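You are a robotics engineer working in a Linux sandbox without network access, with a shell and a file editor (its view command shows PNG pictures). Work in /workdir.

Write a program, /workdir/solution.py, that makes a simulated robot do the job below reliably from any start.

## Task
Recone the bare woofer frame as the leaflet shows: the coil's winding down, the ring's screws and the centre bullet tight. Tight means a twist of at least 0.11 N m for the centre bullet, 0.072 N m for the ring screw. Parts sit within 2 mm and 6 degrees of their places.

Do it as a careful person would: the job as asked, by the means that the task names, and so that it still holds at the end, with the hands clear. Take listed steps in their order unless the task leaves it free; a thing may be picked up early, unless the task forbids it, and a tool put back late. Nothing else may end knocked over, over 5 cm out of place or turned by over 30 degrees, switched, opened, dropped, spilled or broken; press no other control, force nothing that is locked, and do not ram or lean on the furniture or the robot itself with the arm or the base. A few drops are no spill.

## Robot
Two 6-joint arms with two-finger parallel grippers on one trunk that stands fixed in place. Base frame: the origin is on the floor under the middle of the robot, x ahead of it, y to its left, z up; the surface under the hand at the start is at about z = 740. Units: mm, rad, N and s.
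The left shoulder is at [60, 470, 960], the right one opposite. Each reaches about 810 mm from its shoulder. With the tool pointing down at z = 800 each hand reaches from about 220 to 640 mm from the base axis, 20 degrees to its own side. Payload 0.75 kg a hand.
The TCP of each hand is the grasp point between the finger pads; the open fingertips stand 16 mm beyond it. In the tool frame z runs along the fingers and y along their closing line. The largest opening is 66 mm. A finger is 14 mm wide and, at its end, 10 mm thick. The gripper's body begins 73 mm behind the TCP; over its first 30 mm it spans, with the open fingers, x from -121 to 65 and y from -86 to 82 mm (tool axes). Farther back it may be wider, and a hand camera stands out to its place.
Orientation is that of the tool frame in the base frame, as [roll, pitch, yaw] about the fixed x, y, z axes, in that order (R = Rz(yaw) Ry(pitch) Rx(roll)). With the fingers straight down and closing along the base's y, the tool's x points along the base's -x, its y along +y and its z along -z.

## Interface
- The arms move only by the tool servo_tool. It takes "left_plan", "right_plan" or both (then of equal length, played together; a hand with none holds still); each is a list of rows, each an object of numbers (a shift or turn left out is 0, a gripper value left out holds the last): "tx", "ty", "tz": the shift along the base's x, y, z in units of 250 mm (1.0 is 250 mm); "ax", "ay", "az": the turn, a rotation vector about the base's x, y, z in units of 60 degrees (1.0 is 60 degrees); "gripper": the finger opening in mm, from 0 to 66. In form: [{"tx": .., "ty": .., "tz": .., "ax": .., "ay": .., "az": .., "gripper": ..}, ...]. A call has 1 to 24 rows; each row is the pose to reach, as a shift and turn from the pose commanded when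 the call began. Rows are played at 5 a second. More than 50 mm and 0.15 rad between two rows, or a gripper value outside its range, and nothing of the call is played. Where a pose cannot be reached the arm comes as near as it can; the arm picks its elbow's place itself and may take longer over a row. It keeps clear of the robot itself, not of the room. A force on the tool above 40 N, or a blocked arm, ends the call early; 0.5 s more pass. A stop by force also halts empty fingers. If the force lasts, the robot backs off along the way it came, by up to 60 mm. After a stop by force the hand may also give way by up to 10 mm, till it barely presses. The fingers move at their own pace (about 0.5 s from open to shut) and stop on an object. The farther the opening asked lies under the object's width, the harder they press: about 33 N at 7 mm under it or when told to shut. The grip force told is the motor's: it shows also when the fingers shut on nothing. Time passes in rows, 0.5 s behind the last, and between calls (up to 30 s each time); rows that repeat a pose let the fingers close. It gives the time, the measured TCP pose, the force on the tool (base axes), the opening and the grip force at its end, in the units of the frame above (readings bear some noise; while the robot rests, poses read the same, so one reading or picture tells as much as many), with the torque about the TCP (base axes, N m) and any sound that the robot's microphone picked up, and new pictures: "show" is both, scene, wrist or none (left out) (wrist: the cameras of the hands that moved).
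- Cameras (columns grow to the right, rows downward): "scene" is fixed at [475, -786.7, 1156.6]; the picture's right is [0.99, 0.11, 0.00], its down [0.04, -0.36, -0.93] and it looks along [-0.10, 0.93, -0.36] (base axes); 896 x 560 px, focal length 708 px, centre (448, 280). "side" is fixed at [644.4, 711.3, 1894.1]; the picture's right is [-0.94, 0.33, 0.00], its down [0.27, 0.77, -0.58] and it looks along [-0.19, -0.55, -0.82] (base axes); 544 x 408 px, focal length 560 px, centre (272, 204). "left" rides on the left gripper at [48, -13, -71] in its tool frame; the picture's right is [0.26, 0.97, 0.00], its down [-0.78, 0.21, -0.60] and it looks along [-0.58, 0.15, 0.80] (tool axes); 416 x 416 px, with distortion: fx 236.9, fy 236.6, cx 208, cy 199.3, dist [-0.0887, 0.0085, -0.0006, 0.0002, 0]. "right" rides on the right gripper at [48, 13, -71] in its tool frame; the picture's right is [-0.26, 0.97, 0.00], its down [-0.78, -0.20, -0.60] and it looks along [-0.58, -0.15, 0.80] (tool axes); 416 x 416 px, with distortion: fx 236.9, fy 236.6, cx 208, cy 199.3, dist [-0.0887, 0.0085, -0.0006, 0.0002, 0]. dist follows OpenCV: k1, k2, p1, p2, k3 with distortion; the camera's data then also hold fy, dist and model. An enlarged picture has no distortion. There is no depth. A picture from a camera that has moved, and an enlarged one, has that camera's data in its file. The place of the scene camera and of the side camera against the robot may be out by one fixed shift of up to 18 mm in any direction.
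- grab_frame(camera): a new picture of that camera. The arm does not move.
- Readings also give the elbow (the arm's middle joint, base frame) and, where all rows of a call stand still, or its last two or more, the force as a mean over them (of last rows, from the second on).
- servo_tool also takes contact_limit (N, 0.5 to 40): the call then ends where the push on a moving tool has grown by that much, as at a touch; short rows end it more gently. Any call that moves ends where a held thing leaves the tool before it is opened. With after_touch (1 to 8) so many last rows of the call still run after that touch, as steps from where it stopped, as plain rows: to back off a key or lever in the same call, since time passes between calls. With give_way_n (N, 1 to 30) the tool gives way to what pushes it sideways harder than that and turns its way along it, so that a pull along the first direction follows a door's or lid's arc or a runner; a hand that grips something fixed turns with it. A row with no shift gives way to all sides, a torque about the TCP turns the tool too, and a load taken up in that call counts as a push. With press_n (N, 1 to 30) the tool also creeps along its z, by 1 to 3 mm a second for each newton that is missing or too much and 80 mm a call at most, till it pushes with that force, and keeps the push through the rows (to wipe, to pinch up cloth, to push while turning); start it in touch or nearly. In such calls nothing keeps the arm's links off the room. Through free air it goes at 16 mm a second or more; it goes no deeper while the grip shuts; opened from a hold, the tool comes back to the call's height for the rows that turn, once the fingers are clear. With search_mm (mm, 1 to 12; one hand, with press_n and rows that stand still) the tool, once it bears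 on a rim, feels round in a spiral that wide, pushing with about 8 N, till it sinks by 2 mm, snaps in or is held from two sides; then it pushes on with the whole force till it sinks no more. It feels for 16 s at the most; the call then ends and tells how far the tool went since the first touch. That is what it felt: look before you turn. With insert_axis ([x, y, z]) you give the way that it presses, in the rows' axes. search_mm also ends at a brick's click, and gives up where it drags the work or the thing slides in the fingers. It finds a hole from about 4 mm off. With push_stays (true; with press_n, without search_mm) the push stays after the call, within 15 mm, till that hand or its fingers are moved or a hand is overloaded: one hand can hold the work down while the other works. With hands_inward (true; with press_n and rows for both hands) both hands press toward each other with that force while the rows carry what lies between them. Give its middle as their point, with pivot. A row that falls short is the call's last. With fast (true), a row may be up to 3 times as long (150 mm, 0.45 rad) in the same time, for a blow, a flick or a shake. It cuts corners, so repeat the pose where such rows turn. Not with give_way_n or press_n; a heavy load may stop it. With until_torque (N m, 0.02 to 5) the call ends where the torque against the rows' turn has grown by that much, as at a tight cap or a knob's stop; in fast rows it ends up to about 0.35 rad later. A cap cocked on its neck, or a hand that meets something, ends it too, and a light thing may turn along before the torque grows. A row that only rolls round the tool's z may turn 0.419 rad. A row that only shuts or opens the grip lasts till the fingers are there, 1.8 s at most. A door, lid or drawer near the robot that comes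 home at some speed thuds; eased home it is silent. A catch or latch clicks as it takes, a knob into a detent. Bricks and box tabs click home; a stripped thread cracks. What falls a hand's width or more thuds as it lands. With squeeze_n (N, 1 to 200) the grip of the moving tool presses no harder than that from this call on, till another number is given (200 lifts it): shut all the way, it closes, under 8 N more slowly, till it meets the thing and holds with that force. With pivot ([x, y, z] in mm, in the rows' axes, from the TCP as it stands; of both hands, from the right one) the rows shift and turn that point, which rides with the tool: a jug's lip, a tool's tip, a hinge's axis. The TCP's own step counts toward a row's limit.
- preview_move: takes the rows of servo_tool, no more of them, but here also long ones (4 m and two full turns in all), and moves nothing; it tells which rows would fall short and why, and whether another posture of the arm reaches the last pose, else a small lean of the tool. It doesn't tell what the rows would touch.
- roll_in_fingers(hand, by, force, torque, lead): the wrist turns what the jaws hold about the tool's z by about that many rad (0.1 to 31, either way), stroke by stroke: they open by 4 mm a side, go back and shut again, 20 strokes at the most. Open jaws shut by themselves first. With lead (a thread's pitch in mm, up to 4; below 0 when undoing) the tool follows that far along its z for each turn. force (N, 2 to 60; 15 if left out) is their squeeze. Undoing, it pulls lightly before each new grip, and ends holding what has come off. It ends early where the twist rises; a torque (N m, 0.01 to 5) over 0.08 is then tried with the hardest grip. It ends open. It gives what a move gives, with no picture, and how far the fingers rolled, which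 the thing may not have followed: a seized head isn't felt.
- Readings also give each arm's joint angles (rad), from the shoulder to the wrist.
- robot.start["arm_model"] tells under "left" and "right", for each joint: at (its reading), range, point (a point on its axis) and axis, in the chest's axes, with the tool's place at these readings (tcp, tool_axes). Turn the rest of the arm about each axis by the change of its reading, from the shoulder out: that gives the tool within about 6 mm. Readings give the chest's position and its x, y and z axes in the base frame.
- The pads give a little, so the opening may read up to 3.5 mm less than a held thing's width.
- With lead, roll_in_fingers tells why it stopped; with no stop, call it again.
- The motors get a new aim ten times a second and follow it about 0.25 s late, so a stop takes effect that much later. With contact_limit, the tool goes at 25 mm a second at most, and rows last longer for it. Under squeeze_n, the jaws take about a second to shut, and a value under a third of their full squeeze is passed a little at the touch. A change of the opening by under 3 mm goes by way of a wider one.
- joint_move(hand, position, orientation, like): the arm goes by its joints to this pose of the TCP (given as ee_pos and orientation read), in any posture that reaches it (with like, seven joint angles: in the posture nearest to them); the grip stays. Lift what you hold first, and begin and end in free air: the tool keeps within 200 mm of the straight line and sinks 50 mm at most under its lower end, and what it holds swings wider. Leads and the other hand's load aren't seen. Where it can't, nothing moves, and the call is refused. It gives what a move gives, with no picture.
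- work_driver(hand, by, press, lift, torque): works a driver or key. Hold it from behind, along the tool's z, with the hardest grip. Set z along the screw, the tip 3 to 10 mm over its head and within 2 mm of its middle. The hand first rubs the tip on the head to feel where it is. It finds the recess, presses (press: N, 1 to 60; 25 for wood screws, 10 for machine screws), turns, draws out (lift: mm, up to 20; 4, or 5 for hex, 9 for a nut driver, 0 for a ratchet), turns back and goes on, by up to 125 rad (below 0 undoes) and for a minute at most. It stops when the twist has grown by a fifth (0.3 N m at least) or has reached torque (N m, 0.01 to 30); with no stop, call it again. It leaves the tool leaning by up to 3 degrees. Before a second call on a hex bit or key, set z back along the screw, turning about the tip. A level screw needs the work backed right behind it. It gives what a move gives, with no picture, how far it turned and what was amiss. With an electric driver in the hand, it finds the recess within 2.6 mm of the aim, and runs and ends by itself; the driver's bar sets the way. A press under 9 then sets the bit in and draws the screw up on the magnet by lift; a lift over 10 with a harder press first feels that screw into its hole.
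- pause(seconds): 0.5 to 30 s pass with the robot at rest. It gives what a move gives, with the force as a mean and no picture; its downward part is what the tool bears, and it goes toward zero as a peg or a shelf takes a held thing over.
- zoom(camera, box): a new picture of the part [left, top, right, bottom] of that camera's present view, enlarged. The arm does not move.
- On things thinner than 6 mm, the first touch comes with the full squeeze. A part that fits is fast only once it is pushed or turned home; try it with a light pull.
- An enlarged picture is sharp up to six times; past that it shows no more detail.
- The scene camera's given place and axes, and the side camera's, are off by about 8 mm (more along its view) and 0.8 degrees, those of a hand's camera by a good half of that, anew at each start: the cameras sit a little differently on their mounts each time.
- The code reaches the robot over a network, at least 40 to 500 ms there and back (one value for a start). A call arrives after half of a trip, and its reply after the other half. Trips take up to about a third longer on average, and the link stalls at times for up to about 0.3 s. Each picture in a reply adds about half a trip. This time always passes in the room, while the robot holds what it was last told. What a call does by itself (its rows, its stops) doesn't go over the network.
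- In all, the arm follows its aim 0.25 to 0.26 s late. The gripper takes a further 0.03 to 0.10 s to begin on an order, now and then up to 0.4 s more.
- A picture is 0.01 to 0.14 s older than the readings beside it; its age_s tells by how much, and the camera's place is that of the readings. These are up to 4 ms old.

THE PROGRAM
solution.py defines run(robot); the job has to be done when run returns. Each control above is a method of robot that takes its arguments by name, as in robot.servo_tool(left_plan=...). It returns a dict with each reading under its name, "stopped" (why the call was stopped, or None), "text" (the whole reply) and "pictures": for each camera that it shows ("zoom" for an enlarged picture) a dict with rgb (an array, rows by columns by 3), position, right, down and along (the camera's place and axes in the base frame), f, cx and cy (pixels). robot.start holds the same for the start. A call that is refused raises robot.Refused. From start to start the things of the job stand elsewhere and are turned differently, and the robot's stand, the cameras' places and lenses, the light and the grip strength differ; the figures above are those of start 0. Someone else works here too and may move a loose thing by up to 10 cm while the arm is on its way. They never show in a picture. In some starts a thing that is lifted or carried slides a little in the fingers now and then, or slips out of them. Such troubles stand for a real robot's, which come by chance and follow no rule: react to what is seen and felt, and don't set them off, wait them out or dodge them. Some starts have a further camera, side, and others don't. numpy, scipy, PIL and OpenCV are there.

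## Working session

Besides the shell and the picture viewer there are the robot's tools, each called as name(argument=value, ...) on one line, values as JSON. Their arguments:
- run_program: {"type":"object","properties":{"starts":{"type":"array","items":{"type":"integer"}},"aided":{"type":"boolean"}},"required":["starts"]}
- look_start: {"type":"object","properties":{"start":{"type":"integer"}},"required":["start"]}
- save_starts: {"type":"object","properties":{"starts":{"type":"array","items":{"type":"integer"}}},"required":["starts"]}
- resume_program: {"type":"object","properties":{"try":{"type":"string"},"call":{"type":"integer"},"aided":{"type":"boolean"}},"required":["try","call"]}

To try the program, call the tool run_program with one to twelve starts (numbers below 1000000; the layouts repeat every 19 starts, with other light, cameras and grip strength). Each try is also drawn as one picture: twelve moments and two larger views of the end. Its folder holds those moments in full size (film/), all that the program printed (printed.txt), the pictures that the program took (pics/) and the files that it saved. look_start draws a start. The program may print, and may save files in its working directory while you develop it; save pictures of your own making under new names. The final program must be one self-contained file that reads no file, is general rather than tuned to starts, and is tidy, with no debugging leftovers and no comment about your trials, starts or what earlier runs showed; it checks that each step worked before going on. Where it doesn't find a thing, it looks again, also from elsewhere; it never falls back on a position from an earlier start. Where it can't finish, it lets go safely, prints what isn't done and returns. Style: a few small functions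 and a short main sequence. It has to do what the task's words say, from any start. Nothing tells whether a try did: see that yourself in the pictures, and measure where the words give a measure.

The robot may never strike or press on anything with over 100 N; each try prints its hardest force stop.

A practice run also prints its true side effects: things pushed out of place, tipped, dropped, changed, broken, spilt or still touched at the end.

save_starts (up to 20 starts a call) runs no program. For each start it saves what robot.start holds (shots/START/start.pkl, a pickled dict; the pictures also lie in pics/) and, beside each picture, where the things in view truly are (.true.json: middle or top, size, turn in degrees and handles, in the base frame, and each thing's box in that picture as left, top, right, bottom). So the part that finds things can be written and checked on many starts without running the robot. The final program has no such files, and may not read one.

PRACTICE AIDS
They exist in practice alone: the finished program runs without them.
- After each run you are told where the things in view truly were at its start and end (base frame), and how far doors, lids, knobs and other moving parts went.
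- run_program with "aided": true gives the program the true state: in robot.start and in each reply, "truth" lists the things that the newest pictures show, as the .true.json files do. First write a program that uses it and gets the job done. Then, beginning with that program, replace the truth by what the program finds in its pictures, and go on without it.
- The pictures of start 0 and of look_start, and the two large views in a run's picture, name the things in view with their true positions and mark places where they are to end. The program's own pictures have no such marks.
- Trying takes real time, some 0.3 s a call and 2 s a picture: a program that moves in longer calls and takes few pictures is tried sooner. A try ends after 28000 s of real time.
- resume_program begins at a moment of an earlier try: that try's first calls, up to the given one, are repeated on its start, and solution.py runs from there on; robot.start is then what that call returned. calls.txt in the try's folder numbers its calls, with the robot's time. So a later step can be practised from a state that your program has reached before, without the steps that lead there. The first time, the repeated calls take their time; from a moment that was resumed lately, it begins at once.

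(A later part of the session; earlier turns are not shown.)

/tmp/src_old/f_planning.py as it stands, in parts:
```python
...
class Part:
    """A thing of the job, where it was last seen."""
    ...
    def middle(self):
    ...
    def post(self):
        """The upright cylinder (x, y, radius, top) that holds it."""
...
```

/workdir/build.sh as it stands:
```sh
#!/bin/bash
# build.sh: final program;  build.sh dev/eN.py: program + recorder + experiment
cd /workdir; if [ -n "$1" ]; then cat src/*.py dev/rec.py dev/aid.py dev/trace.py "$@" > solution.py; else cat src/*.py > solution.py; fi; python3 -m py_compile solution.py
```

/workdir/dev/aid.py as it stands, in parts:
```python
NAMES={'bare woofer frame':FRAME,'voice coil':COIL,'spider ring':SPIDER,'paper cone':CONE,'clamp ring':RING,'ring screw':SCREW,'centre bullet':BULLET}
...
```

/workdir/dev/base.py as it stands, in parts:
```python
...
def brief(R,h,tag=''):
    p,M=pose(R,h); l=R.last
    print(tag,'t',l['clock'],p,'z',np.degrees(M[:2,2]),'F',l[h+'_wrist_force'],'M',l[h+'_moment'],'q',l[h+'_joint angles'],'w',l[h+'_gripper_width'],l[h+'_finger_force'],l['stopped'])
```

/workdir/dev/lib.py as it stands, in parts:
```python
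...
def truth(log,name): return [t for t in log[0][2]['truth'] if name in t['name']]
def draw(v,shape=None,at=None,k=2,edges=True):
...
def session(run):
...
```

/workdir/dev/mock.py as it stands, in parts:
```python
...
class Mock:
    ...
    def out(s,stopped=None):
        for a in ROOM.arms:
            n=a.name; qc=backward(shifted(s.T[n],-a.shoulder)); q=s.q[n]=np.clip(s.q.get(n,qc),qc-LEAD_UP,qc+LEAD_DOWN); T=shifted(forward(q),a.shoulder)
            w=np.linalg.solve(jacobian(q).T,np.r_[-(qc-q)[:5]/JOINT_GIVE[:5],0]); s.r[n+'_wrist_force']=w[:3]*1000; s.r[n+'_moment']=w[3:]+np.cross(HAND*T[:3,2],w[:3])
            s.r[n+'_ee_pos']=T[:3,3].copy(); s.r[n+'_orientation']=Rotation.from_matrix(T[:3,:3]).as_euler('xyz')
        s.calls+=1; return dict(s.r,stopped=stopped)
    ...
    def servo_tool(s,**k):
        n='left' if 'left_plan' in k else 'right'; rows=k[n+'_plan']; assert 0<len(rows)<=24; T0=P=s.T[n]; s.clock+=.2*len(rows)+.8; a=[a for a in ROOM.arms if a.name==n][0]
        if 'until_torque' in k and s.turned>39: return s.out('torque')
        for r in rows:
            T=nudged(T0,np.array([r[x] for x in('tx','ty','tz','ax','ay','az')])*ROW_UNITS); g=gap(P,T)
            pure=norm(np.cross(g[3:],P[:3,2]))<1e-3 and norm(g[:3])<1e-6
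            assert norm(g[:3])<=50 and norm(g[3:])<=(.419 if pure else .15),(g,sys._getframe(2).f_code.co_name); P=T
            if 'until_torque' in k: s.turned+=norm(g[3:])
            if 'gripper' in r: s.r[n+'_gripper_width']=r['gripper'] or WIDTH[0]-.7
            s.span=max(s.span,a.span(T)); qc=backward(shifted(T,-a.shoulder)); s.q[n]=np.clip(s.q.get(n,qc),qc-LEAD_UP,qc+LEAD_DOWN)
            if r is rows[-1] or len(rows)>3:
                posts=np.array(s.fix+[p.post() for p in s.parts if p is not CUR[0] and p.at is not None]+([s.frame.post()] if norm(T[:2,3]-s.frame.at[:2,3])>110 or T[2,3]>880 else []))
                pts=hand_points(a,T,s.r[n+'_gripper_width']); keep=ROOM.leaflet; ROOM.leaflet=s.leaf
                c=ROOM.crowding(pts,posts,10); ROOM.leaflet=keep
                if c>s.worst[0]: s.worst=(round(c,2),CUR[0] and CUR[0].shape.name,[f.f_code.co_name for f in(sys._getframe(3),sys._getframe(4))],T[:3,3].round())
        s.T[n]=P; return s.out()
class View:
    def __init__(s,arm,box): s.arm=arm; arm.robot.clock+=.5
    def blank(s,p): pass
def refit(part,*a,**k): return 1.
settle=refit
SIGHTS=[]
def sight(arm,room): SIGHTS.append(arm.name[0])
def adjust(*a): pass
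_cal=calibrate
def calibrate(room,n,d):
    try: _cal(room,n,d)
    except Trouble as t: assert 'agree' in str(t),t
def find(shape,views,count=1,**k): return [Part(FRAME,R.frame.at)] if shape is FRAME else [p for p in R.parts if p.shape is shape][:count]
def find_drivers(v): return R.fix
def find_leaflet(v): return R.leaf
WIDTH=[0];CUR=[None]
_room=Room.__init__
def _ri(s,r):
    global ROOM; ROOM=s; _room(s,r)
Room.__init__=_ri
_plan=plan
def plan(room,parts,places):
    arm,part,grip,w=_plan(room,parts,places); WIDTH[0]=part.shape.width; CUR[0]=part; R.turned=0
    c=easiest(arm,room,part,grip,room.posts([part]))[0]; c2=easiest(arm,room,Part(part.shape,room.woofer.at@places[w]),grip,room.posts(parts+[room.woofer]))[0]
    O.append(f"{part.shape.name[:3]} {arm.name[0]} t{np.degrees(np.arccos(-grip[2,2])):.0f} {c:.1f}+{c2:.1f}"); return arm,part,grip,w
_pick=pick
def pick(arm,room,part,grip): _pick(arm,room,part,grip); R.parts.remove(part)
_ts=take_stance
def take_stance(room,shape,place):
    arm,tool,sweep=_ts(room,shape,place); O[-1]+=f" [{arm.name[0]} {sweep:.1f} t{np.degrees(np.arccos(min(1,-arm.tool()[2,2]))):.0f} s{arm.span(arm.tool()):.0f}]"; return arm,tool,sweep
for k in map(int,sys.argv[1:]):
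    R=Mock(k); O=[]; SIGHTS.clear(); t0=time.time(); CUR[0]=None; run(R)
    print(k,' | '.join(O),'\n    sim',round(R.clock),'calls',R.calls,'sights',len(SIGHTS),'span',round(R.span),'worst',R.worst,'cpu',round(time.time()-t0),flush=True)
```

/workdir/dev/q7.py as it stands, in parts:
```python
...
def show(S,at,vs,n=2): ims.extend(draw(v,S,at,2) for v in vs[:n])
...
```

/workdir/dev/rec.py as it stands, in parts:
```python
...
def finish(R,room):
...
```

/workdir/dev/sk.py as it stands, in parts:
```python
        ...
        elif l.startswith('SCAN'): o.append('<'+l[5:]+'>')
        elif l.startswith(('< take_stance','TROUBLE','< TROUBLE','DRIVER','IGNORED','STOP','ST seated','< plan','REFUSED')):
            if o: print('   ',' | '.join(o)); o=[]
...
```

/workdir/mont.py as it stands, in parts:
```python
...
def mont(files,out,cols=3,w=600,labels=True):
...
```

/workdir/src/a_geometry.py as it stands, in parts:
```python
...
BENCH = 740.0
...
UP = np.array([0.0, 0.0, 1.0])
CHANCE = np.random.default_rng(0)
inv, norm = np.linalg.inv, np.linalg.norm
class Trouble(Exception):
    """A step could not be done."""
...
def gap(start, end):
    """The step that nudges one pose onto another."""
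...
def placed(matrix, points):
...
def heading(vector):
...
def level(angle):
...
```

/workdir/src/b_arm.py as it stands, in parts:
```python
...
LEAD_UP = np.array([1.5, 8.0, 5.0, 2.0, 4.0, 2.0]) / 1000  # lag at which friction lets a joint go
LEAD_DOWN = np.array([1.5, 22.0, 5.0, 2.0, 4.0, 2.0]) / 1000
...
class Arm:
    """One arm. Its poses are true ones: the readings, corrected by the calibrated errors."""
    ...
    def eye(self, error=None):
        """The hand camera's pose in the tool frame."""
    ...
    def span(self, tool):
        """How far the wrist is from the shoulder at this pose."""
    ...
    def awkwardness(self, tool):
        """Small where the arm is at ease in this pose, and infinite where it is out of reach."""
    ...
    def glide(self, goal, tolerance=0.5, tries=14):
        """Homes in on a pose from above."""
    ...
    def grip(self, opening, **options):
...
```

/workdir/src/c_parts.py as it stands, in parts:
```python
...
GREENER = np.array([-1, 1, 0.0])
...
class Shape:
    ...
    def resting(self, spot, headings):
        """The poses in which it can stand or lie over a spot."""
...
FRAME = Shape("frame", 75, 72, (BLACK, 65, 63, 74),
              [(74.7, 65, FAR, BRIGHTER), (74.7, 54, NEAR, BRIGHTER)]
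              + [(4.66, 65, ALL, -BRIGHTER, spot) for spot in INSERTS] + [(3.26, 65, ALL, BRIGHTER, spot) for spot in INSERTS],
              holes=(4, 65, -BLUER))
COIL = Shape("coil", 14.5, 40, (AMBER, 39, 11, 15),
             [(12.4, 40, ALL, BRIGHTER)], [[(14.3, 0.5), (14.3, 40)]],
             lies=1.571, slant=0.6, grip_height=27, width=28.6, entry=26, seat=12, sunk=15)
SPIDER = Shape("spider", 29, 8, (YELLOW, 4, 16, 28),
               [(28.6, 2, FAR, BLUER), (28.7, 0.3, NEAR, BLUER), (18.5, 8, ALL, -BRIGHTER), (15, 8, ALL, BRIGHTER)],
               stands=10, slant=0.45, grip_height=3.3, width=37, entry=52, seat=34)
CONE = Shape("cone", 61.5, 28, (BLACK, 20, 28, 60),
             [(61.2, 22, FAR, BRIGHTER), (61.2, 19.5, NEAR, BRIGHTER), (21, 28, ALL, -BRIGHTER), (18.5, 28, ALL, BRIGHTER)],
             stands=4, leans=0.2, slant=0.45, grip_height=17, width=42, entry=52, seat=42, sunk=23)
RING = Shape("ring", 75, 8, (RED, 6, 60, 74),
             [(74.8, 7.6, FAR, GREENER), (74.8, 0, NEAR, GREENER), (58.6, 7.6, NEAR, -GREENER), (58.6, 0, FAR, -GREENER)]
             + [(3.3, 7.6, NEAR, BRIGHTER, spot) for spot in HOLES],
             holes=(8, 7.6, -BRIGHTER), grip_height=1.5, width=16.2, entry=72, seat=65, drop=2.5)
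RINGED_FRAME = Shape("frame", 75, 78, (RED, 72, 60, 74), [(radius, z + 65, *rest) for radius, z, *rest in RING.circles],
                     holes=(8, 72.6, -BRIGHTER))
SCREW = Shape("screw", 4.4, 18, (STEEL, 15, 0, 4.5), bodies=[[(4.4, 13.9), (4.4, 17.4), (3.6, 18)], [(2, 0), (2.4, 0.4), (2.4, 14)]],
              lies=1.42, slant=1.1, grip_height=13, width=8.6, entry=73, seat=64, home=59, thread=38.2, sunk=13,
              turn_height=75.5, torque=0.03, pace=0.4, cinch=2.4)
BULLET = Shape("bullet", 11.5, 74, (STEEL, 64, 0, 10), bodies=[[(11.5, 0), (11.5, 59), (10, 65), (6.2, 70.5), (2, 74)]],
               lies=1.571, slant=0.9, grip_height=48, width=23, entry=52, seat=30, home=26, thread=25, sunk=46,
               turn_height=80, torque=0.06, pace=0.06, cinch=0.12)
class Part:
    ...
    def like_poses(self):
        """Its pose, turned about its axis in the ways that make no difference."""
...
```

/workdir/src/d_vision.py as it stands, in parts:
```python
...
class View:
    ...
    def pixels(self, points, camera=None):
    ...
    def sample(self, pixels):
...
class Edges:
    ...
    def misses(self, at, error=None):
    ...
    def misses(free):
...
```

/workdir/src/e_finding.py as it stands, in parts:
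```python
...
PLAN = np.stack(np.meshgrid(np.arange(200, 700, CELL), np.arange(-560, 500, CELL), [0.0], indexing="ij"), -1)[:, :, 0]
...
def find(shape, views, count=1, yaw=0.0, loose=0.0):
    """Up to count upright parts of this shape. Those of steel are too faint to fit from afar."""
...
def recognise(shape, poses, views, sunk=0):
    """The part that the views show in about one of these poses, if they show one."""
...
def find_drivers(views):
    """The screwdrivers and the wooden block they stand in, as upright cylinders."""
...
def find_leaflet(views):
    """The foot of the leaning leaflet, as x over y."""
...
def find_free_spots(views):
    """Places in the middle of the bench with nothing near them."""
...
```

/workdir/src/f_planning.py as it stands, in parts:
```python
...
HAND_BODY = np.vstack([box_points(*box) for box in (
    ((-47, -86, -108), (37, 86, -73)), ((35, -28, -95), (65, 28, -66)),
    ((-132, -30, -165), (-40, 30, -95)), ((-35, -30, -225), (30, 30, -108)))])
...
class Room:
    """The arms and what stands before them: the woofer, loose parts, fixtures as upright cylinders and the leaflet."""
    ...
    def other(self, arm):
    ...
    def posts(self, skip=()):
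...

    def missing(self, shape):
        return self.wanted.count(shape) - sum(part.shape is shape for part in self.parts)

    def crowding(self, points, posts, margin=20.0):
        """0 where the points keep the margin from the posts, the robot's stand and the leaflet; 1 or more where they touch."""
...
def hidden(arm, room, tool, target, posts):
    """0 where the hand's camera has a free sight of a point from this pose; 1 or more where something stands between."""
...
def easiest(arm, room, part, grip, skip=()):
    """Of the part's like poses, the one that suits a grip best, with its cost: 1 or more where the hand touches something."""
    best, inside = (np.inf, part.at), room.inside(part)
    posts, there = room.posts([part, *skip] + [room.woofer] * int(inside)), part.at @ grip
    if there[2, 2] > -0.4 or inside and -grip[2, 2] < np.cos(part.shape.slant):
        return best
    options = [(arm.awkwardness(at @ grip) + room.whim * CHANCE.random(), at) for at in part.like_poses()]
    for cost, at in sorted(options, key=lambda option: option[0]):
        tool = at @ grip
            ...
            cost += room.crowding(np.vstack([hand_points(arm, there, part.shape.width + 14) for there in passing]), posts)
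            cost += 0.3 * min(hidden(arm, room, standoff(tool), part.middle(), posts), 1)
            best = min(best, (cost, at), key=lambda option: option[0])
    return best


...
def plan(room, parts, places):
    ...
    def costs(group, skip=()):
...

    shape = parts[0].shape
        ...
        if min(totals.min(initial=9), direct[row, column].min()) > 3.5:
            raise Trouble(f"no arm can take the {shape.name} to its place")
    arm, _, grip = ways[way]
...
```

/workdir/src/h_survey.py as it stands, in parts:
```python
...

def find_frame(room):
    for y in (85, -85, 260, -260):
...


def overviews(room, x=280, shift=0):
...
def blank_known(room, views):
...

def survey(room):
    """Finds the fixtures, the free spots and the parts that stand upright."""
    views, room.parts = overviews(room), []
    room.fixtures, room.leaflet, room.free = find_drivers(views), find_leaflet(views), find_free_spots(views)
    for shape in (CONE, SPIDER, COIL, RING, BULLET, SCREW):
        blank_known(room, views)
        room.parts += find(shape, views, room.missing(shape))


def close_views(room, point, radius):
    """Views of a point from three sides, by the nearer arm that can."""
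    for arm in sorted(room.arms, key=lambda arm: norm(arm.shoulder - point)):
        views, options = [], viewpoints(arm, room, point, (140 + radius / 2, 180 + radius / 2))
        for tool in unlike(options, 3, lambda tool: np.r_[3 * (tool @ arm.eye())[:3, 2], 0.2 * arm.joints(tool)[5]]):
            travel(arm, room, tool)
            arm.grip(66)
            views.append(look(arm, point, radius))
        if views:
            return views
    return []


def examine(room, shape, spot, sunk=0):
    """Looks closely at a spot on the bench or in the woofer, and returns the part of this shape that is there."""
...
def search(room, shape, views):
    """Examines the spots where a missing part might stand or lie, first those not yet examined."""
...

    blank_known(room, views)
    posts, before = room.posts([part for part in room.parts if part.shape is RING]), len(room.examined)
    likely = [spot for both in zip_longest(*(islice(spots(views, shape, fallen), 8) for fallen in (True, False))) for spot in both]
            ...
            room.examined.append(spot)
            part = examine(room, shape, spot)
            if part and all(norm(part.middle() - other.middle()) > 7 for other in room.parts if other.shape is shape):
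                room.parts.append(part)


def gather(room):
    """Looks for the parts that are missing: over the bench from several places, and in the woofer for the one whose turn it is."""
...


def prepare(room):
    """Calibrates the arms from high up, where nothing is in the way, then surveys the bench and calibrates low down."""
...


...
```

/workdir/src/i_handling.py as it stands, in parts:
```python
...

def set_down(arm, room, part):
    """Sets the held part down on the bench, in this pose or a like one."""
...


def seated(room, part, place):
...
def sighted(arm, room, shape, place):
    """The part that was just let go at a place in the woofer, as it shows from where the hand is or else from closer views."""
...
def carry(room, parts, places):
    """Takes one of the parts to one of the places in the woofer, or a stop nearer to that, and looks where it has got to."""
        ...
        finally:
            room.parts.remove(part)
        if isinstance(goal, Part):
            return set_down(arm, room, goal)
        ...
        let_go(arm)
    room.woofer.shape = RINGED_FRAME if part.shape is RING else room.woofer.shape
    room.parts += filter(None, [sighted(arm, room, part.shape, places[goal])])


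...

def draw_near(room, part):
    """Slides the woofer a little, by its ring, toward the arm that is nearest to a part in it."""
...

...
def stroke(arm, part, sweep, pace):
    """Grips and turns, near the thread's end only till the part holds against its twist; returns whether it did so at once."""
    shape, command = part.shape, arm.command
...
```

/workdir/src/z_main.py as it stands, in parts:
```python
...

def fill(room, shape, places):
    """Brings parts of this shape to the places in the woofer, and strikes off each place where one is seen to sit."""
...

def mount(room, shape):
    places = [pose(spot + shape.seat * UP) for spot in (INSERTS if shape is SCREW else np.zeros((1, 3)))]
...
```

```bash
cd /workdir && python3 - <<'EOF'
import re
def sub(f,a,b):
    s=open(f).read(); assert s.count(a)==1,(f,a,s.count(a)); open(f,'w').write(s.replace(a,b))
f='src/f_planning.py'
sub(f,'''    posts, there = room.posts([part, *skip] + [room.woofer] * int(inside)), part.at @ grip
    if there[2, 2] > -0.4 or inside and -grip[2, 2] < np.cos(part.shape.slant):
        return best
    options = [(arm.awkwardness(at @ grip) + room.whim * CHANCE.random(), at) for at in part.like_poses()]
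''','''    posts = room.posts([part, *skip] + [room.woofer] * int(inside))
    upright = np.cos(part.shape.slant) if inside else 0.4
    options = [(arm.awkwardness(at @ grip) + room.whim * CHANCE.random(), at) for at in part.like_poses() if -(at @ grip)[2, 2] > upright]
''')
sub(f,'''            cost += 0.3 * min(hidden(''','''            cost += room.crowding(placed(tool, HAND_BODY), np.array([room.woofer.post()]), 12)
            cost += 0.3 * min(hidden(''')
sub(f,'''            raise Trouble(f"no arm can take''','''            room.parts.remove(part)
            raise Trouble(f"no arm can take''')
f='src/h_survey.py'
s=open(f).read()
a=s.index('def survey(room):'); b=s.index('def close_views')
s=s[:a]+s[b:]
a=s.index('def gather(room):'); b=s.index('def prepare')
s=s[:a]+'''def survey(room):
    """Finds the fixtures, the free spots and the parts."""
    views, room.parts = overviews(room), []
    room.fixtures, room.leaflet, room.free = find_drivers(views), find_leaflet(views), find_free_spots(views)
    for shape in (CONE, SPIDER, COIL, RING, BULLET, SCREW):
        blank_known(room, views)
        room.parts += find(shape, views, room.missing(shape))
    for shape in filter(room.missing, (CONE, SPIDER, COIL, RING, BULLET)):
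        search(room, shape, views)


def gather(room, shape, places):
    """Looks for the missing parts of a shape: over the bench, each time from elsewhere, and at its places in the woofer."""
    search(room, shape, overviews(room, CHANCE.uniform(270, 340), CHANCE.uniform(-50, 50)))
    for place in places:
        if room.missing(shape):
            room.add(examine(room, shape, placed(room.woofer.at, place[:3, 3]), shape.sunk))


'''+s[b:]
s=s.replace('''    survey(room)
    gather(room)
''','''    survey(room)
''')
s=s.replace('''            part = examine(room, shape, spot)
            if part and all(norm(part.middle() - other.middle()) > 7 for other in room.parts if other.shape is shape):
                room.parts.append(part)
''','''            room.add(examine(room, shape, spot))
''')
open(f,'w').write(s)
f='src/f_planning.py'
sub(f,'''    def missing(self, shape):
        return self.wanted.count(shape) - sum(part.shape is shape for part in self.parts)
''','''    def loose(self, shape):
        return [part for part in self.parts if part.shape is shape]

    def missing(self, shape):
        return self.wanted.count(shape) - len(self.loose(shape))

    def add(self, part):
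        if part and all(norm(part.middle() - other.middle()) > 7 for other in self.loose(part.shape)):
            self.parts.append(part)
''')
sub('src/h_survey.py','room.posts([part for part in room.parts if part.shape is RING])','room.posts(room.loose(RING))')
f='src/i_handling.py'
sub(f,'''    room.woofer.shape = RINGED_FRAME if part.shape is RING else room.woofer.shape
    room.parts += filter(None, [sighted(arm, room, part.shape, places[goal])])
''','''    if part.shape is RING:
        room.woofer.shape = RINGED_FRAME
    room.add(sighted(arm, room, part.shape, places[goal]))
''')
sub(f,'''near the thread's end only till the part holds against its twist; returns whether it did so at once."""''','''near the thread's end only till the part holds against its twist; returns whether it held, and whether at once."""''')
f='src/z_main.py'
s=open(f).read()
a=s.index('def fill('); b=s.index('def mount')
s=s[:a]+'''def strike_off(room, shape, places):
    """Strikes off the places in the woofer where a part of this shape has been seen to sit."""
    for part, place in product(room.loose(shape), places):
        if seated(room, part, place):
            room.parts.remove(part)
            room.wanted.remove(shape)
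            places[:] = [other for other in places if other is not place]
    room.woofer.shape = FRAME if RING in room.wanted else RINGED_FRAME


def fill(room, shape, places):
    """Brings parts of this shape to the places in the woofer."""
    for _ in range(3 * len(places) + 1):
        if room.missing(shape):
            gather(room, shape, places)
        strike_off(room, shape, places)
        if not places:
            return
        if not room.loose(shape):
            raise Trouble(f"the {shape.name} is not to be seen")
        carry(room, room.loose(shape), places)
    raise Trouble(f"the {shape.name} does not get to its place")


'''+s[b:]
open(f,'w').write(s)
EOF
./build.sh; cat > dev/q42.py <<'EOF'
# upend margin on recorded coil views
exec(open('/workdir/dev/lib.py').read())
def redness(part,views):
    redder=0
    for view in views:
        camera = placed(inv(part.at), view.camera()[:3, 3])
        side = 14.3 * level(heading(camera) + np.linspace(-0.6, 0.6, 9)) + np.array([6, 34])[:, None, None] * UP
        ends = np.median(view.sample(view.pixels(placed(part.at, side))) @ GREENER, axis=1)
        redder += np.nan_to_num(ends[0] - ends[1]) * max(0, norm(camera[:2]) - 20) / norm(camera)
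        print('    ',view.call,ends,round(max(0, norm(camera[:2]) - 20) / norm(camera),2))
    return round(redder,3)
ims=[]
for run in sys.argv[1:]:
    log,arms,F,V,tags=session(run); off=F[:3,3]-truth(log,'woofer')[0]['centre']; off[2]=0
    for t,c,at in tags:
        if t.startswith('pick coil'): print(run,t,redness(Part(COIL,at),[V[c]])); ims.append(draw(V[c],COIL,at,1,False))
        if t=='close coil':
            views=[V[k] for k in c[:3]]; spot=np.r_[at[0][:2],BENCH]+off; p=recognise(COIL,list(COIL.resting(spot,24)),views)
            print(run,t,at[1]['tilt'],np.degrees(np.arccos(p.at[2,2])).round(),redness(p,views)); ims.append(draw(views[0],COIL,p.at,1,False))
mont(ims,'v/a.png',6,260)
EOF
python3 dev/q42.py 029_start3 029_start9 029_start14 029_start10
```

```text
     314 [-0.48 -0.36] 0.34
029_start3 pick coil 0.83 -0.041
     316 [-0.45 -0.38] 0.37
029_start3 pick coil 0.85 -0.027
     337 [-0.47 -0.4 ] 0.75
     341 [-0.54 -0.43] 0.86
     345 [-0.51 -0.42] 0.68
029_start3 close coil 90 90.0 -0.202
     297 [-0.58 -0.24] 0.24
029_start9 pick coil 0.89 -0.082
     299 [-0.59 -0.27] 0.26
029_start9 pick coil 0.86 -0.085
     320 [-0.49 -0.36] 0.78
     326 [-0.56 -0.36] 0.87
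     329 [-0.52 -0.37] 0.72
029_start9 close coil 90 91.0 -0.395
     284 [-0.6  -0.28] 0.22
029_start14 pick coil 0.86 -0.071
     286 [-0.6 -0.3] 0.23
029_start14 pick coil 0.85 -0.071
     308 [-0.61 -0.2 ] 0.28
     312 [-0.61 -0.2 ] 0.16
     315 [-0.54 -0.33] 0.64
029_start14 close coil 0 0.0 -0.314
     114 [-0.58 -0.16] 0.11
029_start10 pick coil 0.87 -0.047
     116 [-0.61 -0.22] 0.15
029_start10 pick coil 0.90 -0.058
```

```bash
cd /workdir && cat > dev/trace.py <<'EOF'
def true_of(R,shape):
    return [t for t in R.last.get('truth',[]) if NAMES.get(t['name']) is shape or (shape is RINGED_FRAME and NAMES.get(t['name']) is FRAME)]
def short(t): return f"{t['centre']} y{t['yaw']:.0f} t{t.get('tilt',0)}"
def truth_now(R,camera='scene'):
    T={}
    for t in R.grab_frame(camera=camera).get('truth',[]):
        if t['name'] in NAMES: T.setdefault(NAMES[t['name']].name,[]).append(t)
    return T
def told(p): return f"{p.shape.name} {p.middle().round(1)} t{np.degrees(np.arccos(np.clip(p.at[2,2],-1,1))):.0f}" if p else 'None'
_refit=refit
def refit(part,views,spread,reaches=(4,2,1,.5),least=.4,axes=np.eye(3)):
    was=part.at; q=_refit(part,views,spread,reaches,least,axes); g=gap(was,part.at); who=sys._getframe(1).f_code.co_name
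    if who=='settle': who=sys._getframe(2).f_code.co_name.replace('<listcomp>','recognise')+'/s'
    if least>.1 and who not in('sight','sight/s'):
        T=true_of(views[0].arm.robot,part.shape) if not who.startswith('find') else []
        t=min(T,key=lambda t:norm(t['centre']-part.middle())) if T else None
        say('  fit',who,part.shape.name,[v.call for v in views][-3:],g[:3],np.degrees(g[3:]).round(1),round(q,2),'at',part.middle().round(1),*(['true',short(t)] if t else []))
        if not who.startswith('find'):
            for v in views: TAGS.append((f'{who} {part.shape.name}{"+" if part.shape is RINGED_FRAME else ""} {q:.2f}',v.call,part.at))
    return q
_vi=View.__init__
def _init(s,arm,*a,**k): _vi(s,arm,*a,**k); s.call=len(arm.robot.log)-1
View.__init__=_init
_c=Arm.correct
def _correct(a,goal,sink,*p,**k):
    r=_c(a,goal,sink,*p,**k); g=gap(goal,a.tool()); say('      c',sys._getframe(1).f_code.co_name[0],len(a.robot.log)-1,g[:3],round(np.degrees(norm(g[3:])),1),a.force); return r
Arm.correct=_correct
_n=Arm.note
def _note(a,r):
    _n(a,r); x=[l for l in r.get('text','').split('\n') if not l.startswith(('left_','right_','clock','chest','left joints','right joints','stops so','truth'))]
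    if x and hasattr(a,'mount'): say('    !!',len(a.robot.log)-1,[l[:150] for l in x])
    if time.time()-G['t0']>G.get('limit',4500): say('TIME UP'); raise SystemExit
    return r
Arm.note=_note
_g=Arm.grip
def _grip(a,o,**k):
    r=_g(a,o,**k)
    if o==0: say('    grip',len(a.robot.log)-1,a.opening,r[a.name+'_finger_force'])
    return r
Arm.grip=_grip
def traced(name,show):
    f=globals()[name]
    def g(*a,**k):
        R=G['R']; say('>',name,len(R.log),'t',R.last['clock'],'w',round(time.time()-G['t0']),'cpu',round(time.process_time()),*[x.name if isinstance(x,(Shape,Arm)) else told(x) if isinstance(x,Part) else x.round() for x in a if isinstance(x,(Shape,Arm,Part)) or getattr(x,'shape',0)==(3,)])
        try: r=f(*a,**k)
        except Trouble as t: say('< TROUBLE',name,t); raise
        if show: say('<',name,show(r,*a))
        return r
    globals()[name]=g
traced('plan',lambda r,*a:f"{r[0].name} {told(r[1])} tilt {np.degrees(np.arccos(-r[2][2,2])):.0f} span {r[0].span(r[1].at@r[2]):.0f} place {told(r[3]) if isinstance(r[3],Part) else r[3]}")
traced('lower',lambda r,*a:round(r,2))
traced('survey',lambda r,room:[(p.shape.name,p.middle().round().tolist()) for p in room.parts]+[np.round(room.fixtures[:1]).tolist(),room.leaflet[1].min(),len(room.free)])
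traced('calibrate',lambda r,room,*a:[np.round([np.median(abs(e.misses(room.woofer.at,a.error))) for e in a.sightings],1).tolist() for a in room.arms])
traced('take_stance',lambda r,*a:f"{r[0].name} z {placed(r[1],[0,0,16])[2]:.1f} sweep {r[2]:.1f} span {r[0].span(r[0].tool()):.0f} tilt {np.degrees(np.arccos(min(1,-r[0].tool()[2,2]))):.0f}")
for _name in('sighted','examine'): traced(_name,lambda r,*a:told(r))
for _name in('pick','insert','tighten','set_down','find_frame','gather','draw_near'): traced(_name,None)
_roll=roll
def roll(arm,angle,opening,*p,**k):
    r=_roll(arm,angle,opening,*p,**k); T=arm.tool()
    say('    roll',len(arm.robot.log)-1,round(angle,2),round(r,3),k,'tw %.2f'%(np.array(arm.reply[arm.name+'_moment'])@T[:3,2]),'STOP'*bool(arm.reply['stopped']),placed(T,[0,0,16]),arm.force,arm.opening); return r
_ri=Room.__init__
def _rinit(s,r): G['room']=s; _ri(s,r)
Room.__init__=_rinit
def recorded(robot,job):
    R=G['R']=Rec(robot); G['t0']=time.time()
    try: job(R)
    except SystemExit: print('TIME UP')
    finally: say('END t',R.last['clock'],'w',round(time.time()-G['t0'])); finish(R,G['room'])
_h=Arm.hover
def _hover(a,goal,*p,**k):
    m=gap(goal,a.tool())[:3]; n=len(a.robot.log); _h(a,goal,*p,**k); g=gap(goal,a.tool()); say('      h',n,len(a.robot.log)-n,m,'->',g[:3],round(np.degrees(norm(g[3:])),1),(a.lag*1000).round()[:5])
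Arm.hover=_hover
EOF
cat > dev/e20.py <<'EOF'
# the full job, traced; with aid, the truth is logged after some strokes
def near_state(room,arm,why):
    T=truth_now(G['R'],room.other(arm).name); c=arm.tool()[:3,3]; F=T.get('frame',[None])[0]
    S=[t for t in T.get('screw',[])+T.get('bullet',[]) if norm((t['centre']-c)[:2])<14 and t['centre'][2]>790]
    say('   ST',why,[short(t) for t in S+[F] if t],[(t['yaw']-F['yaw'])%360 for t in S if F])
_stroke=stroke
def stroke(arm,part,*a):
    r=_stroke(arm,part,*a); why=f'turned {part.turned:.2f} held {r[0]}'
    if 'truth' in G['R'].start: near_state(G['room'],arm,why)
    else: say('   ST',why,[],[])
    return r
_run=run
def run(robot): recorded(robot,_run)
EOF
python3 - <<'EOF'
s=open('/workdir/dev/mock.py').read()
a=s.index('class View:')
s=s[:a]+'''class View:
    def __init__(s,arm,box): s.arm=arm; arm.robot.clock+=.5
    def blank(s,p): pass
def refit(part,*a,**k): return 1.
settle=refit
def hole_angle(*a): return 0.
def upend(*a): return False
SIGHTS=[]
def sight(arm,room): SIGHTS.append(arm.name[0])
def adjust(*a): pass
_cal=calibrate
def calibrate(room,n,d):
    try: _cal(room,n,d)
    except Trouble as t: assert 'agree' in str(t),t
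def find(shape,views,count=1,**k): return [Part(FRAME,R.frame.at)] if shape is FRAME else [p for p in R.parts if p.shape is shape and p.at[2,2]>.9][:count]
def spots(views,shape,fallen=False): return [np.r_[p.middle()[:2],BENCH] for p in R.parts if p.shape is shape and p not in ROOM.parts]
def recognise(shape,poses,views,sunk=0):
    P=[p for p in R.parts if p.shape is shape and norm((p.middle()-poses[0][:3,3])[:2])<10]; return P[0] if P else None
def find_drivers(v): return R.fix
def find_leaflet(v): return R.leaf
def find_free_spots(v):
    S=PLAN[60:190:25, 180:570:25].reshape(-1,3)+BENCH*UP; posts=np.array(R.fix+[p.post() for p in R.parts+[R.frame]])
    return [s for s in S if (np.hypot(*(s[:2]-posts[:,:2]).T)-posts[:,2]).min()>40]
WIDTH=[0];CUR=[None]
_room=Room.__init__
def _ri(s,r):
    global ROOM; ROOM=s; _room(s,r)
Room.__init__=_ri
_plan=plan
def plan(room,parts,places):
    arm,part,grip,w=_plan(room,parts,places); WIDTH[0]=part.shape.width; CUR[0]=part
    c=easiest(arm,room,part,grip)[0]; c2=easiest(arm,room,w if isinstance(w,Part) else Part(part.shape,room.woofer.at@places[w]),grip,parts)[0]
    O.append(f"{part.shape.name[:3]}{'_'*int(part.at[2,2]<.9)} {arm.name[0]} t{np.degrees(np.arccos(-grip[2,2])):.0f} {c:.1f}+{c2:.1f}{' RELAY'*isinstance(w,Part)}"); return arm,part,grip,w
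_pick=pick
def pick(arm,room,part,grip): _pick(arm,room,part,grip); R.parts.remove(part)
_sd=set_down
def set_down(arm,room,part): CUR[0]=part; _sd(arm,room,part); R.parts.append(part)
_ts=take_stance
def take_stance(room,part):
    WIDTH[0]=part.shape.width; R.turned=0; R.end=part.shape.thread
    arm,tool,sweep=_ts(room,part); O.append(f"[{arm.name[0]} {sweep:.1f} t{np.degrees(np.arccos(min(1,-arm.tool()[2,2]))):.0f} s{arm.span(arm.tool()):.0f}]"); return arm,tool,sweep
_dn=draw_near
def draw_near(room,part): WIDTH[0]=RING.width; was=room.woofer.at; _dn(room,part); R.frame.at=room.woofer.at; WIDTH[0]=part.shape.width; O.append(f'DRAW {norm(gap(was,room.woofer.at)[:3]):.0f}')
def lower(arm,goal,till=-3): arm.glide(goal,1); return 0.
def topple(R,k):
    rng=np.random.default_rng(k)
    for sh in TOPPLE:
        p=[p for p in R.parts if p.shape is SH[sh]][rng.integers(4 if sh=='screw' else 1)]; p.at=list(p.shape.resting(np.r_[p.middle()[:2],BENCH],24))[1+rng.integers(24)]
SH={s.name:s for s in(COIL,SCREW,BULLET)}; TOPPLE=[a for a in sys.argv[1:] if a in SH]
for k in [int(a) for a in sys.argv[1:] if a not in SH]:
    R=Mock(k%19); O=[]; SIGHTS.clear(); t0=time.time(); CUR[0]=None; topple(R,k); run(R)
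    print(k,' | '.join(O),'\\n    sim',round(R.clock),'calls',R.calls,'sights',len(SIGHTS),'span',round(R.span),'worst',R.worst,'cpu',round(time.time()-t0),flush=True)
'''
s=s.replace("if 'until_torque' in k and s.turned>39: return s.out('torque')","if 'until_torque' in k and s.turned>3: return s.out('torque')")
s=s.replace("q=s.q[n]=np.clip(s.q.get(n,qc),qc-LEAD_UP,qc+LEAD_DOWN)","q=s.q[n]=np.clip(s.q.get(n,qc),qc-LEAD_UP,qc+LEAD_DOWN)")
open('/workdir/dev/mock.py','w').write(s)
EOF
(python3 dev/mock.py 4 12 1 2 3 5 6 7 8 9 > /tmp/m1.txt 2>&1 &  python3 dev/mock.py 0 10 11 13 14 15 16 17 18 > /tmp/m2.txt 2>&1; wait); cat /tmp/m1.txt /tmp/m2.txt
```

```text
Still running in the background as job /tmp/bash_jobs.1000/29a6b8a1e941 (pid 3237).
```

```bash
cat /tmp/m1.txt /tmp/m2.txt
```

```text
4 coi l t0 0.0+0.1 | spi l t8 0.0+0.0 | con l t8 0.0+0.0 | rin r t0 0.0+0.0 | scr l t0 0.0+0.0 | scr r t8 0.0+0.0 | scr r t16 0.0+0.1 | scr r t50 0.4+0.1 | [l 3.6 t0 s503] | [r 3.6 t0 s548] | [l 3.6 t0 s561] | DRAW 44 | [r 3.6 t0 s569] | bul l t32 0.0+0.0 | [r 3.6 t0 s573] 
    sim 1626 calls 839 sights 26 span 586 worst (np.float64(0.01), 'screw', ['pick', 'pick'], array([518.,  -1., 763.])) cpu 55
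12 coi r t32 0.0+0.0 | spi l t8 0.0+0.0 | con l t8 0.0+0.0 | rin r t0 0.0+0.0 | scr r t0 0.0+0.0 | scr r t16 0.1+0.0 | scr r t24 0.1+0.0 | scr r t30 0.1+0.0 | [r 3.6 t0 s445] | [r 3.6 t0 s508] | [l 3.6 t0 s524] | [l 3.6 t0 s562] | bul l t16 0.0+0.0 | [r 3.6 t0 s512] 
    sim 1539 calls 800 sights 26 span 586 worst (0, '') cpu 62
1 coi l t0 0.0+0.0 | spi l t0 0.0+0.0 | con l t0 0.0+0.0 | rin r t0 0.0+0.1 | scr l t0 0.0+0.0 | scr r t8 0.0+0.0 | scr l t8 0.0+0.0 | scr l t24 0.0+0.0 | [l 3.6 t0 s430] | [l 3.6 t0 s496] | [l 3.6 t0 s506] | [l 3.6 t0 s563] | bul l t50 0.1+0.1 | [l 3.6 t0 s497] 
    sim 1543 calls 803 sights 26 span 584 worst (np.float64(0.54), 'bullet', ['<genexpr>', 'go'], array([497., -86., 858.])) cpu 53
2 coi l t0 0.1+0.0 | spi l t0 0.0+0.0 | con l t0 0.0+0.0 | rin r t16 0.0+0.2 | scr l t0 0.0+0.0 | scr r t16 0.0+0.0 | scr r t24 0.0+0.0 | scr l t16 0.2+0.0 | [l 3.6 t0 s412] | [l 3.6 t0 s476] | [l 3.6 t0 s491] | [l 3.6 t0 s546] | bul l t0 0.0+0.0 | [l 3.6 t0 s479] 
    sim 1532 calls 798 sights 26 span 583 worst (0, '') cpu 61
3 coi l t16 0.0+0.0 | spi l t15 0.0+0.0 | con l t16 0.0+0.0 | rin r t0 0.0+0.0 | scr l t0 0.0+0.0 | scr r t0 0.0+0.0 | scr l t8 0.0+0.0 | scr l t24 0.0+0.0 | [r 3.6 t0 s488] | [l 3.6 t0 s545] | [r 3.6 t0 s559] | DRAW 23 | [l 3.6 t0 s569] | bul l t32 0.0+0.0 | [r 3.6 t0 s562] 
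    sim 1617 calls 832 sights 26 span 583 worst (0, '') cpu 57
5 coi l t0 0.0+0.0 | spi l t0 0.0+0.0 | con l t0 0.0+0.0 | rin r t0 0.0+0.0 | scr r t0 0.0+0.0 | scr r t24 0.0+0.0 | scr r t24 0.0+0.0 | scr l t24 0.2+0.0 | [l 3.6 t0 s460] | [l 3.6 t0 s527] | [l 3.6 t0 s536] | DRAW 26 | [l 3.6 t0 s569] | bul l t16 0.1+0.0 | [l 3.6 t0 s502] 
    sim 1567 calls 820 sights 26 span 583 worst (0, '') cpu 62
6 coi r t8 0.0+0.0 | spi r t24 0.3+0.0 | con l t8 0.0+0.0 RELAY | con r t24 0.1+0.0 | rin r t0 0.0+0.0 | scr r t24 0.0+0.0 | scr r t8 0.3+0.0 | scr r t16 0.4+0.0 | scr r t16 0.4+0.0 | [r 3.6 t0 s443] | [r 3.6 t0 s512] | [r 3.6 t0 s517] | [r 3.6 t0 s577] | bul r t24 0.0+0.0 | [r 3.6 t0 s511] 
    sim 1564 calls 829 sights 26 span 590 worst (np.float64(0.0), 'screw', ['glide', 'pick'], array([ 578., -104.,  767.])) cpu 70
7 coi l t16 0.0+0.0 | spi l t8 0.0+0.1 | con l t16 0.0+0.0 | rin r t0 0.0+0.0 | scr l t0 0.0+0.0 | scr r t0 0.0+0.0 | scr l t8 0.0+0.0 | scr l t16 0.0+0.0 | [r 3.6 t0 s452] | [r 3.6 t0 s511] | [l 3.6 t0 s535] | [l 3.6 t1 s579] | bul r t0 0.1+0.0 | [r 3.6 t0 s519] 
    sim 1559 calls 805 sights 26 span 591 worst (0, '') cpu 78
8 coi r t24 0.0+0.0 | spi l t16 0.0+0.1 | con l t24 0.0+0.0 | rin r t0 0.0+0.0 | scr r t0 0.0+0.0 | scr r t8 0.0+0.0 | scr l t8 0.0+0.0 | scr r t0 0.1+0.0 | [r 3.6 t0 s439] | [r 3.6 t0 s494] | [r 3.6 t0 s523] | [r 3.6 t0 s570] | bul r t16 0.0+0.0 | [r 3.6 t0 s505] 
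    sim 1532 calls 800 sights 26 span 583 worst (0, '') cpu 75
0 coi l t8 0.0+0.0 | spi l t8 0.0+0.0 | con l t8 0.0+0.0 | rin r t0 0.0+0.0 | scr l t16 0.0+0.0 | scr r t0 0.1+0.0 | scr r t15 0.1+0.0 | scr r t32 0.1+0.0 | [r 3.6 t0 s466] | [l 3.6 t0 s530] | [r 3.6 t0 s532] | [l 3.6 t0 s573] | bul r t50 2.1+0.1 | [r 3.6 t0 s534] 
    sim 1575 calls 812 sights 26 span 585 worst (np.float64(2.22), 'bullet', ['glide', 'pick'], array([ 599., -178.,  800.])) cpu 64
10 coi l t0 0.0+0.0 | spi l t0 0.0+0.0 | con l t0 0.0+0.0 | rin r t0 0.0+0.0 | scr l t0 0.0+0.0 | scr r t8 0.0+0.0 | scr r t0 0.1+0.0 | scr r t16 0.0+0.0 | [l 3.6 t0 s488] | [r 3.6 t0 s524] | [l 3.6 t0 s543] | [r 3.6 t1 s579] | bul l t0 0.0+0.0 | [l 3.6 t0 s554] 
    sim 1567 calls 812 sights 26 span 591 worst (0, '') cpu 57
11 coi l t0 0.0+0.0 | spi l t8 0.0+0.0 | con l t0 0.0+0.0 | rin r t0 0.0+0.0 | scr l t0 0.0+0.0 | scr r t0 0.1+0.0 | scr r t32 0.0+0.0 | scr l t0 1.4+0.0 | [l 3.6 t0 s443] | [l 3.6 t0 s501] | [l 3.6 t0 s526] | [l 3.6 t0 s575] | bul l t8 0.0+0.0 | [l 3.6 t0 s510] 
    sim 1531 calls 799 sights 26 span 588 worst (0, '') cpu 60
13 coi l t8 0.0+0.0 | spi l t8 0.0+0.0 | con l t8 0.0+0.0 | rin r t0 0.0+0.0 | scr r t0 0.1+0.0 | scr r t0 0.1+0.0 | scr l t32 0.0+0.0 | scr r t50 0.7+0.1 | [r 3.6 t0 s494] | [l 3.6 t0 s527] | [r 3.6 t0 s548] | DRAW 20 | [l 3.6 t0 s569] | bul l t50 0.0+0.1 | [r 3.6 t0 s565] 
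    sim 1601 calls 827 sights 26 span 583 worst (np.float64(0.01), 'screw', ['glide', 'pick'], array([ 580., -158.,  765.])) cpu 60
14 coi l t8 0.0+0.0 | spi l t8 0.0+0.0 | con l t8 0.0+0.0 | rin r t0 0.0+0.0 | scr r t0 0.0+0.0 | scr l t0 0.0+0.0 | scr r t0 0.0+0.0 | scr l t8 0.0+0.0 | [r 3.6 t0 s493] | [l 3.6 t0 s508] | [r 3.6 t0 s544] | [l 3.6 t0 s568] | bul l t16 0.0+0.0 | [r 3.6 t0 s558] 
    sim 1559 calls 808 sights 26 span 583 worst (np.float64(0.18), 'ring', ['move', 'pick'], array([ 352., -153.,  775.])) cpu 61
15 coi l t0 0.0+0.0 | spi l t0 0.0+0.0 | con l t0 0.0+0.0 | rin r t24 0.1+0.0 | scr l t0 0.1+0.0 | scr l t8 0.1+0.0 | scr l t24 0.0+0.0 | scr r t30 0.0+0.0 | [l 3.6 t0 s391] | [l 3.6 t0 s447] | [l 3.6 t0 s475] | [l 3.6 t0 s522] | bul l t0 0.0+0.0 | [l 3.6 t0 s457] 
    sim 1551 calls 809 sights 26 span 579 worst (0, '') cpu 64
16 coi l t8 0.0+0.0 | spi l t8 0.0+0.0 | con l t8 0.0+0.0 | rin r t0 0.0+0.0 | scr l t0 0.0+0.0 | scr l t0 0.0+0.0 | scr r t0 0.0+0.0 | scr r t16 0.0+0.0 | [l 3.6 t0 s511] | [r 3.6 t0 s536] | [l 3.6 t0 s553] | DRAW 43 | [r 3.6 t0 s569] | bul l t8 0.0+0.0 | [r 3.6 t0 s562] 
    sim 1610 calls 834 sights 26 span 584 worst (0, '') cpu 73
17 coi r t32 0.1+0.0 | spi l t16 0.0+0.0 | con l t16 0.0+0.0 | rin r t0 0.0+0.0 | scr r t0 0.0+0.0 | scr r t8 0.0+0.0 | scr r t32 0.0+0.0 | scr l t0 0.8+0.0 | [r 3.6 t0 s502] | [l 3.6 t0 s539] | [r 3.6 t0 s569] | DRAW 23 | [l 3.6 t0 s569] | bul r t8 0.0+0.0 | [r 3.6 t0 s575] 
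    sim 1580 calls 821 sights 26 span 588 worst (np.float64(0.11), 'screw', ['glide', 'pick'], array([281.,  28., 766.])) cpu 82
18 coi l t8 0.0+0.0 | spi l t0 0.0+0.0 | con l t0 0.0+0.0 | rin r t0 0.0+0.0 | scr l t0 0.0+0.0 | scr l t0 0.0+0.0 | scr l t16 0.1+0.0 | scr r t24 0.1+0.0 | [l 3.6 t0 s494] | [r 3.6 t0 s501] | [r 3.6 t0 s543] | [l 3.6 t0 s560] | bul l t0 0.0+0.0 | [l 3.6 t0 s562] 
    sim 1551 calls 807 sights 26 span 585 worst (0, '') cpu 69
```

```bash
cd /workdir && ./build.sh dev/e20.py && cp -r src src_030
```

```text
(no output)
```

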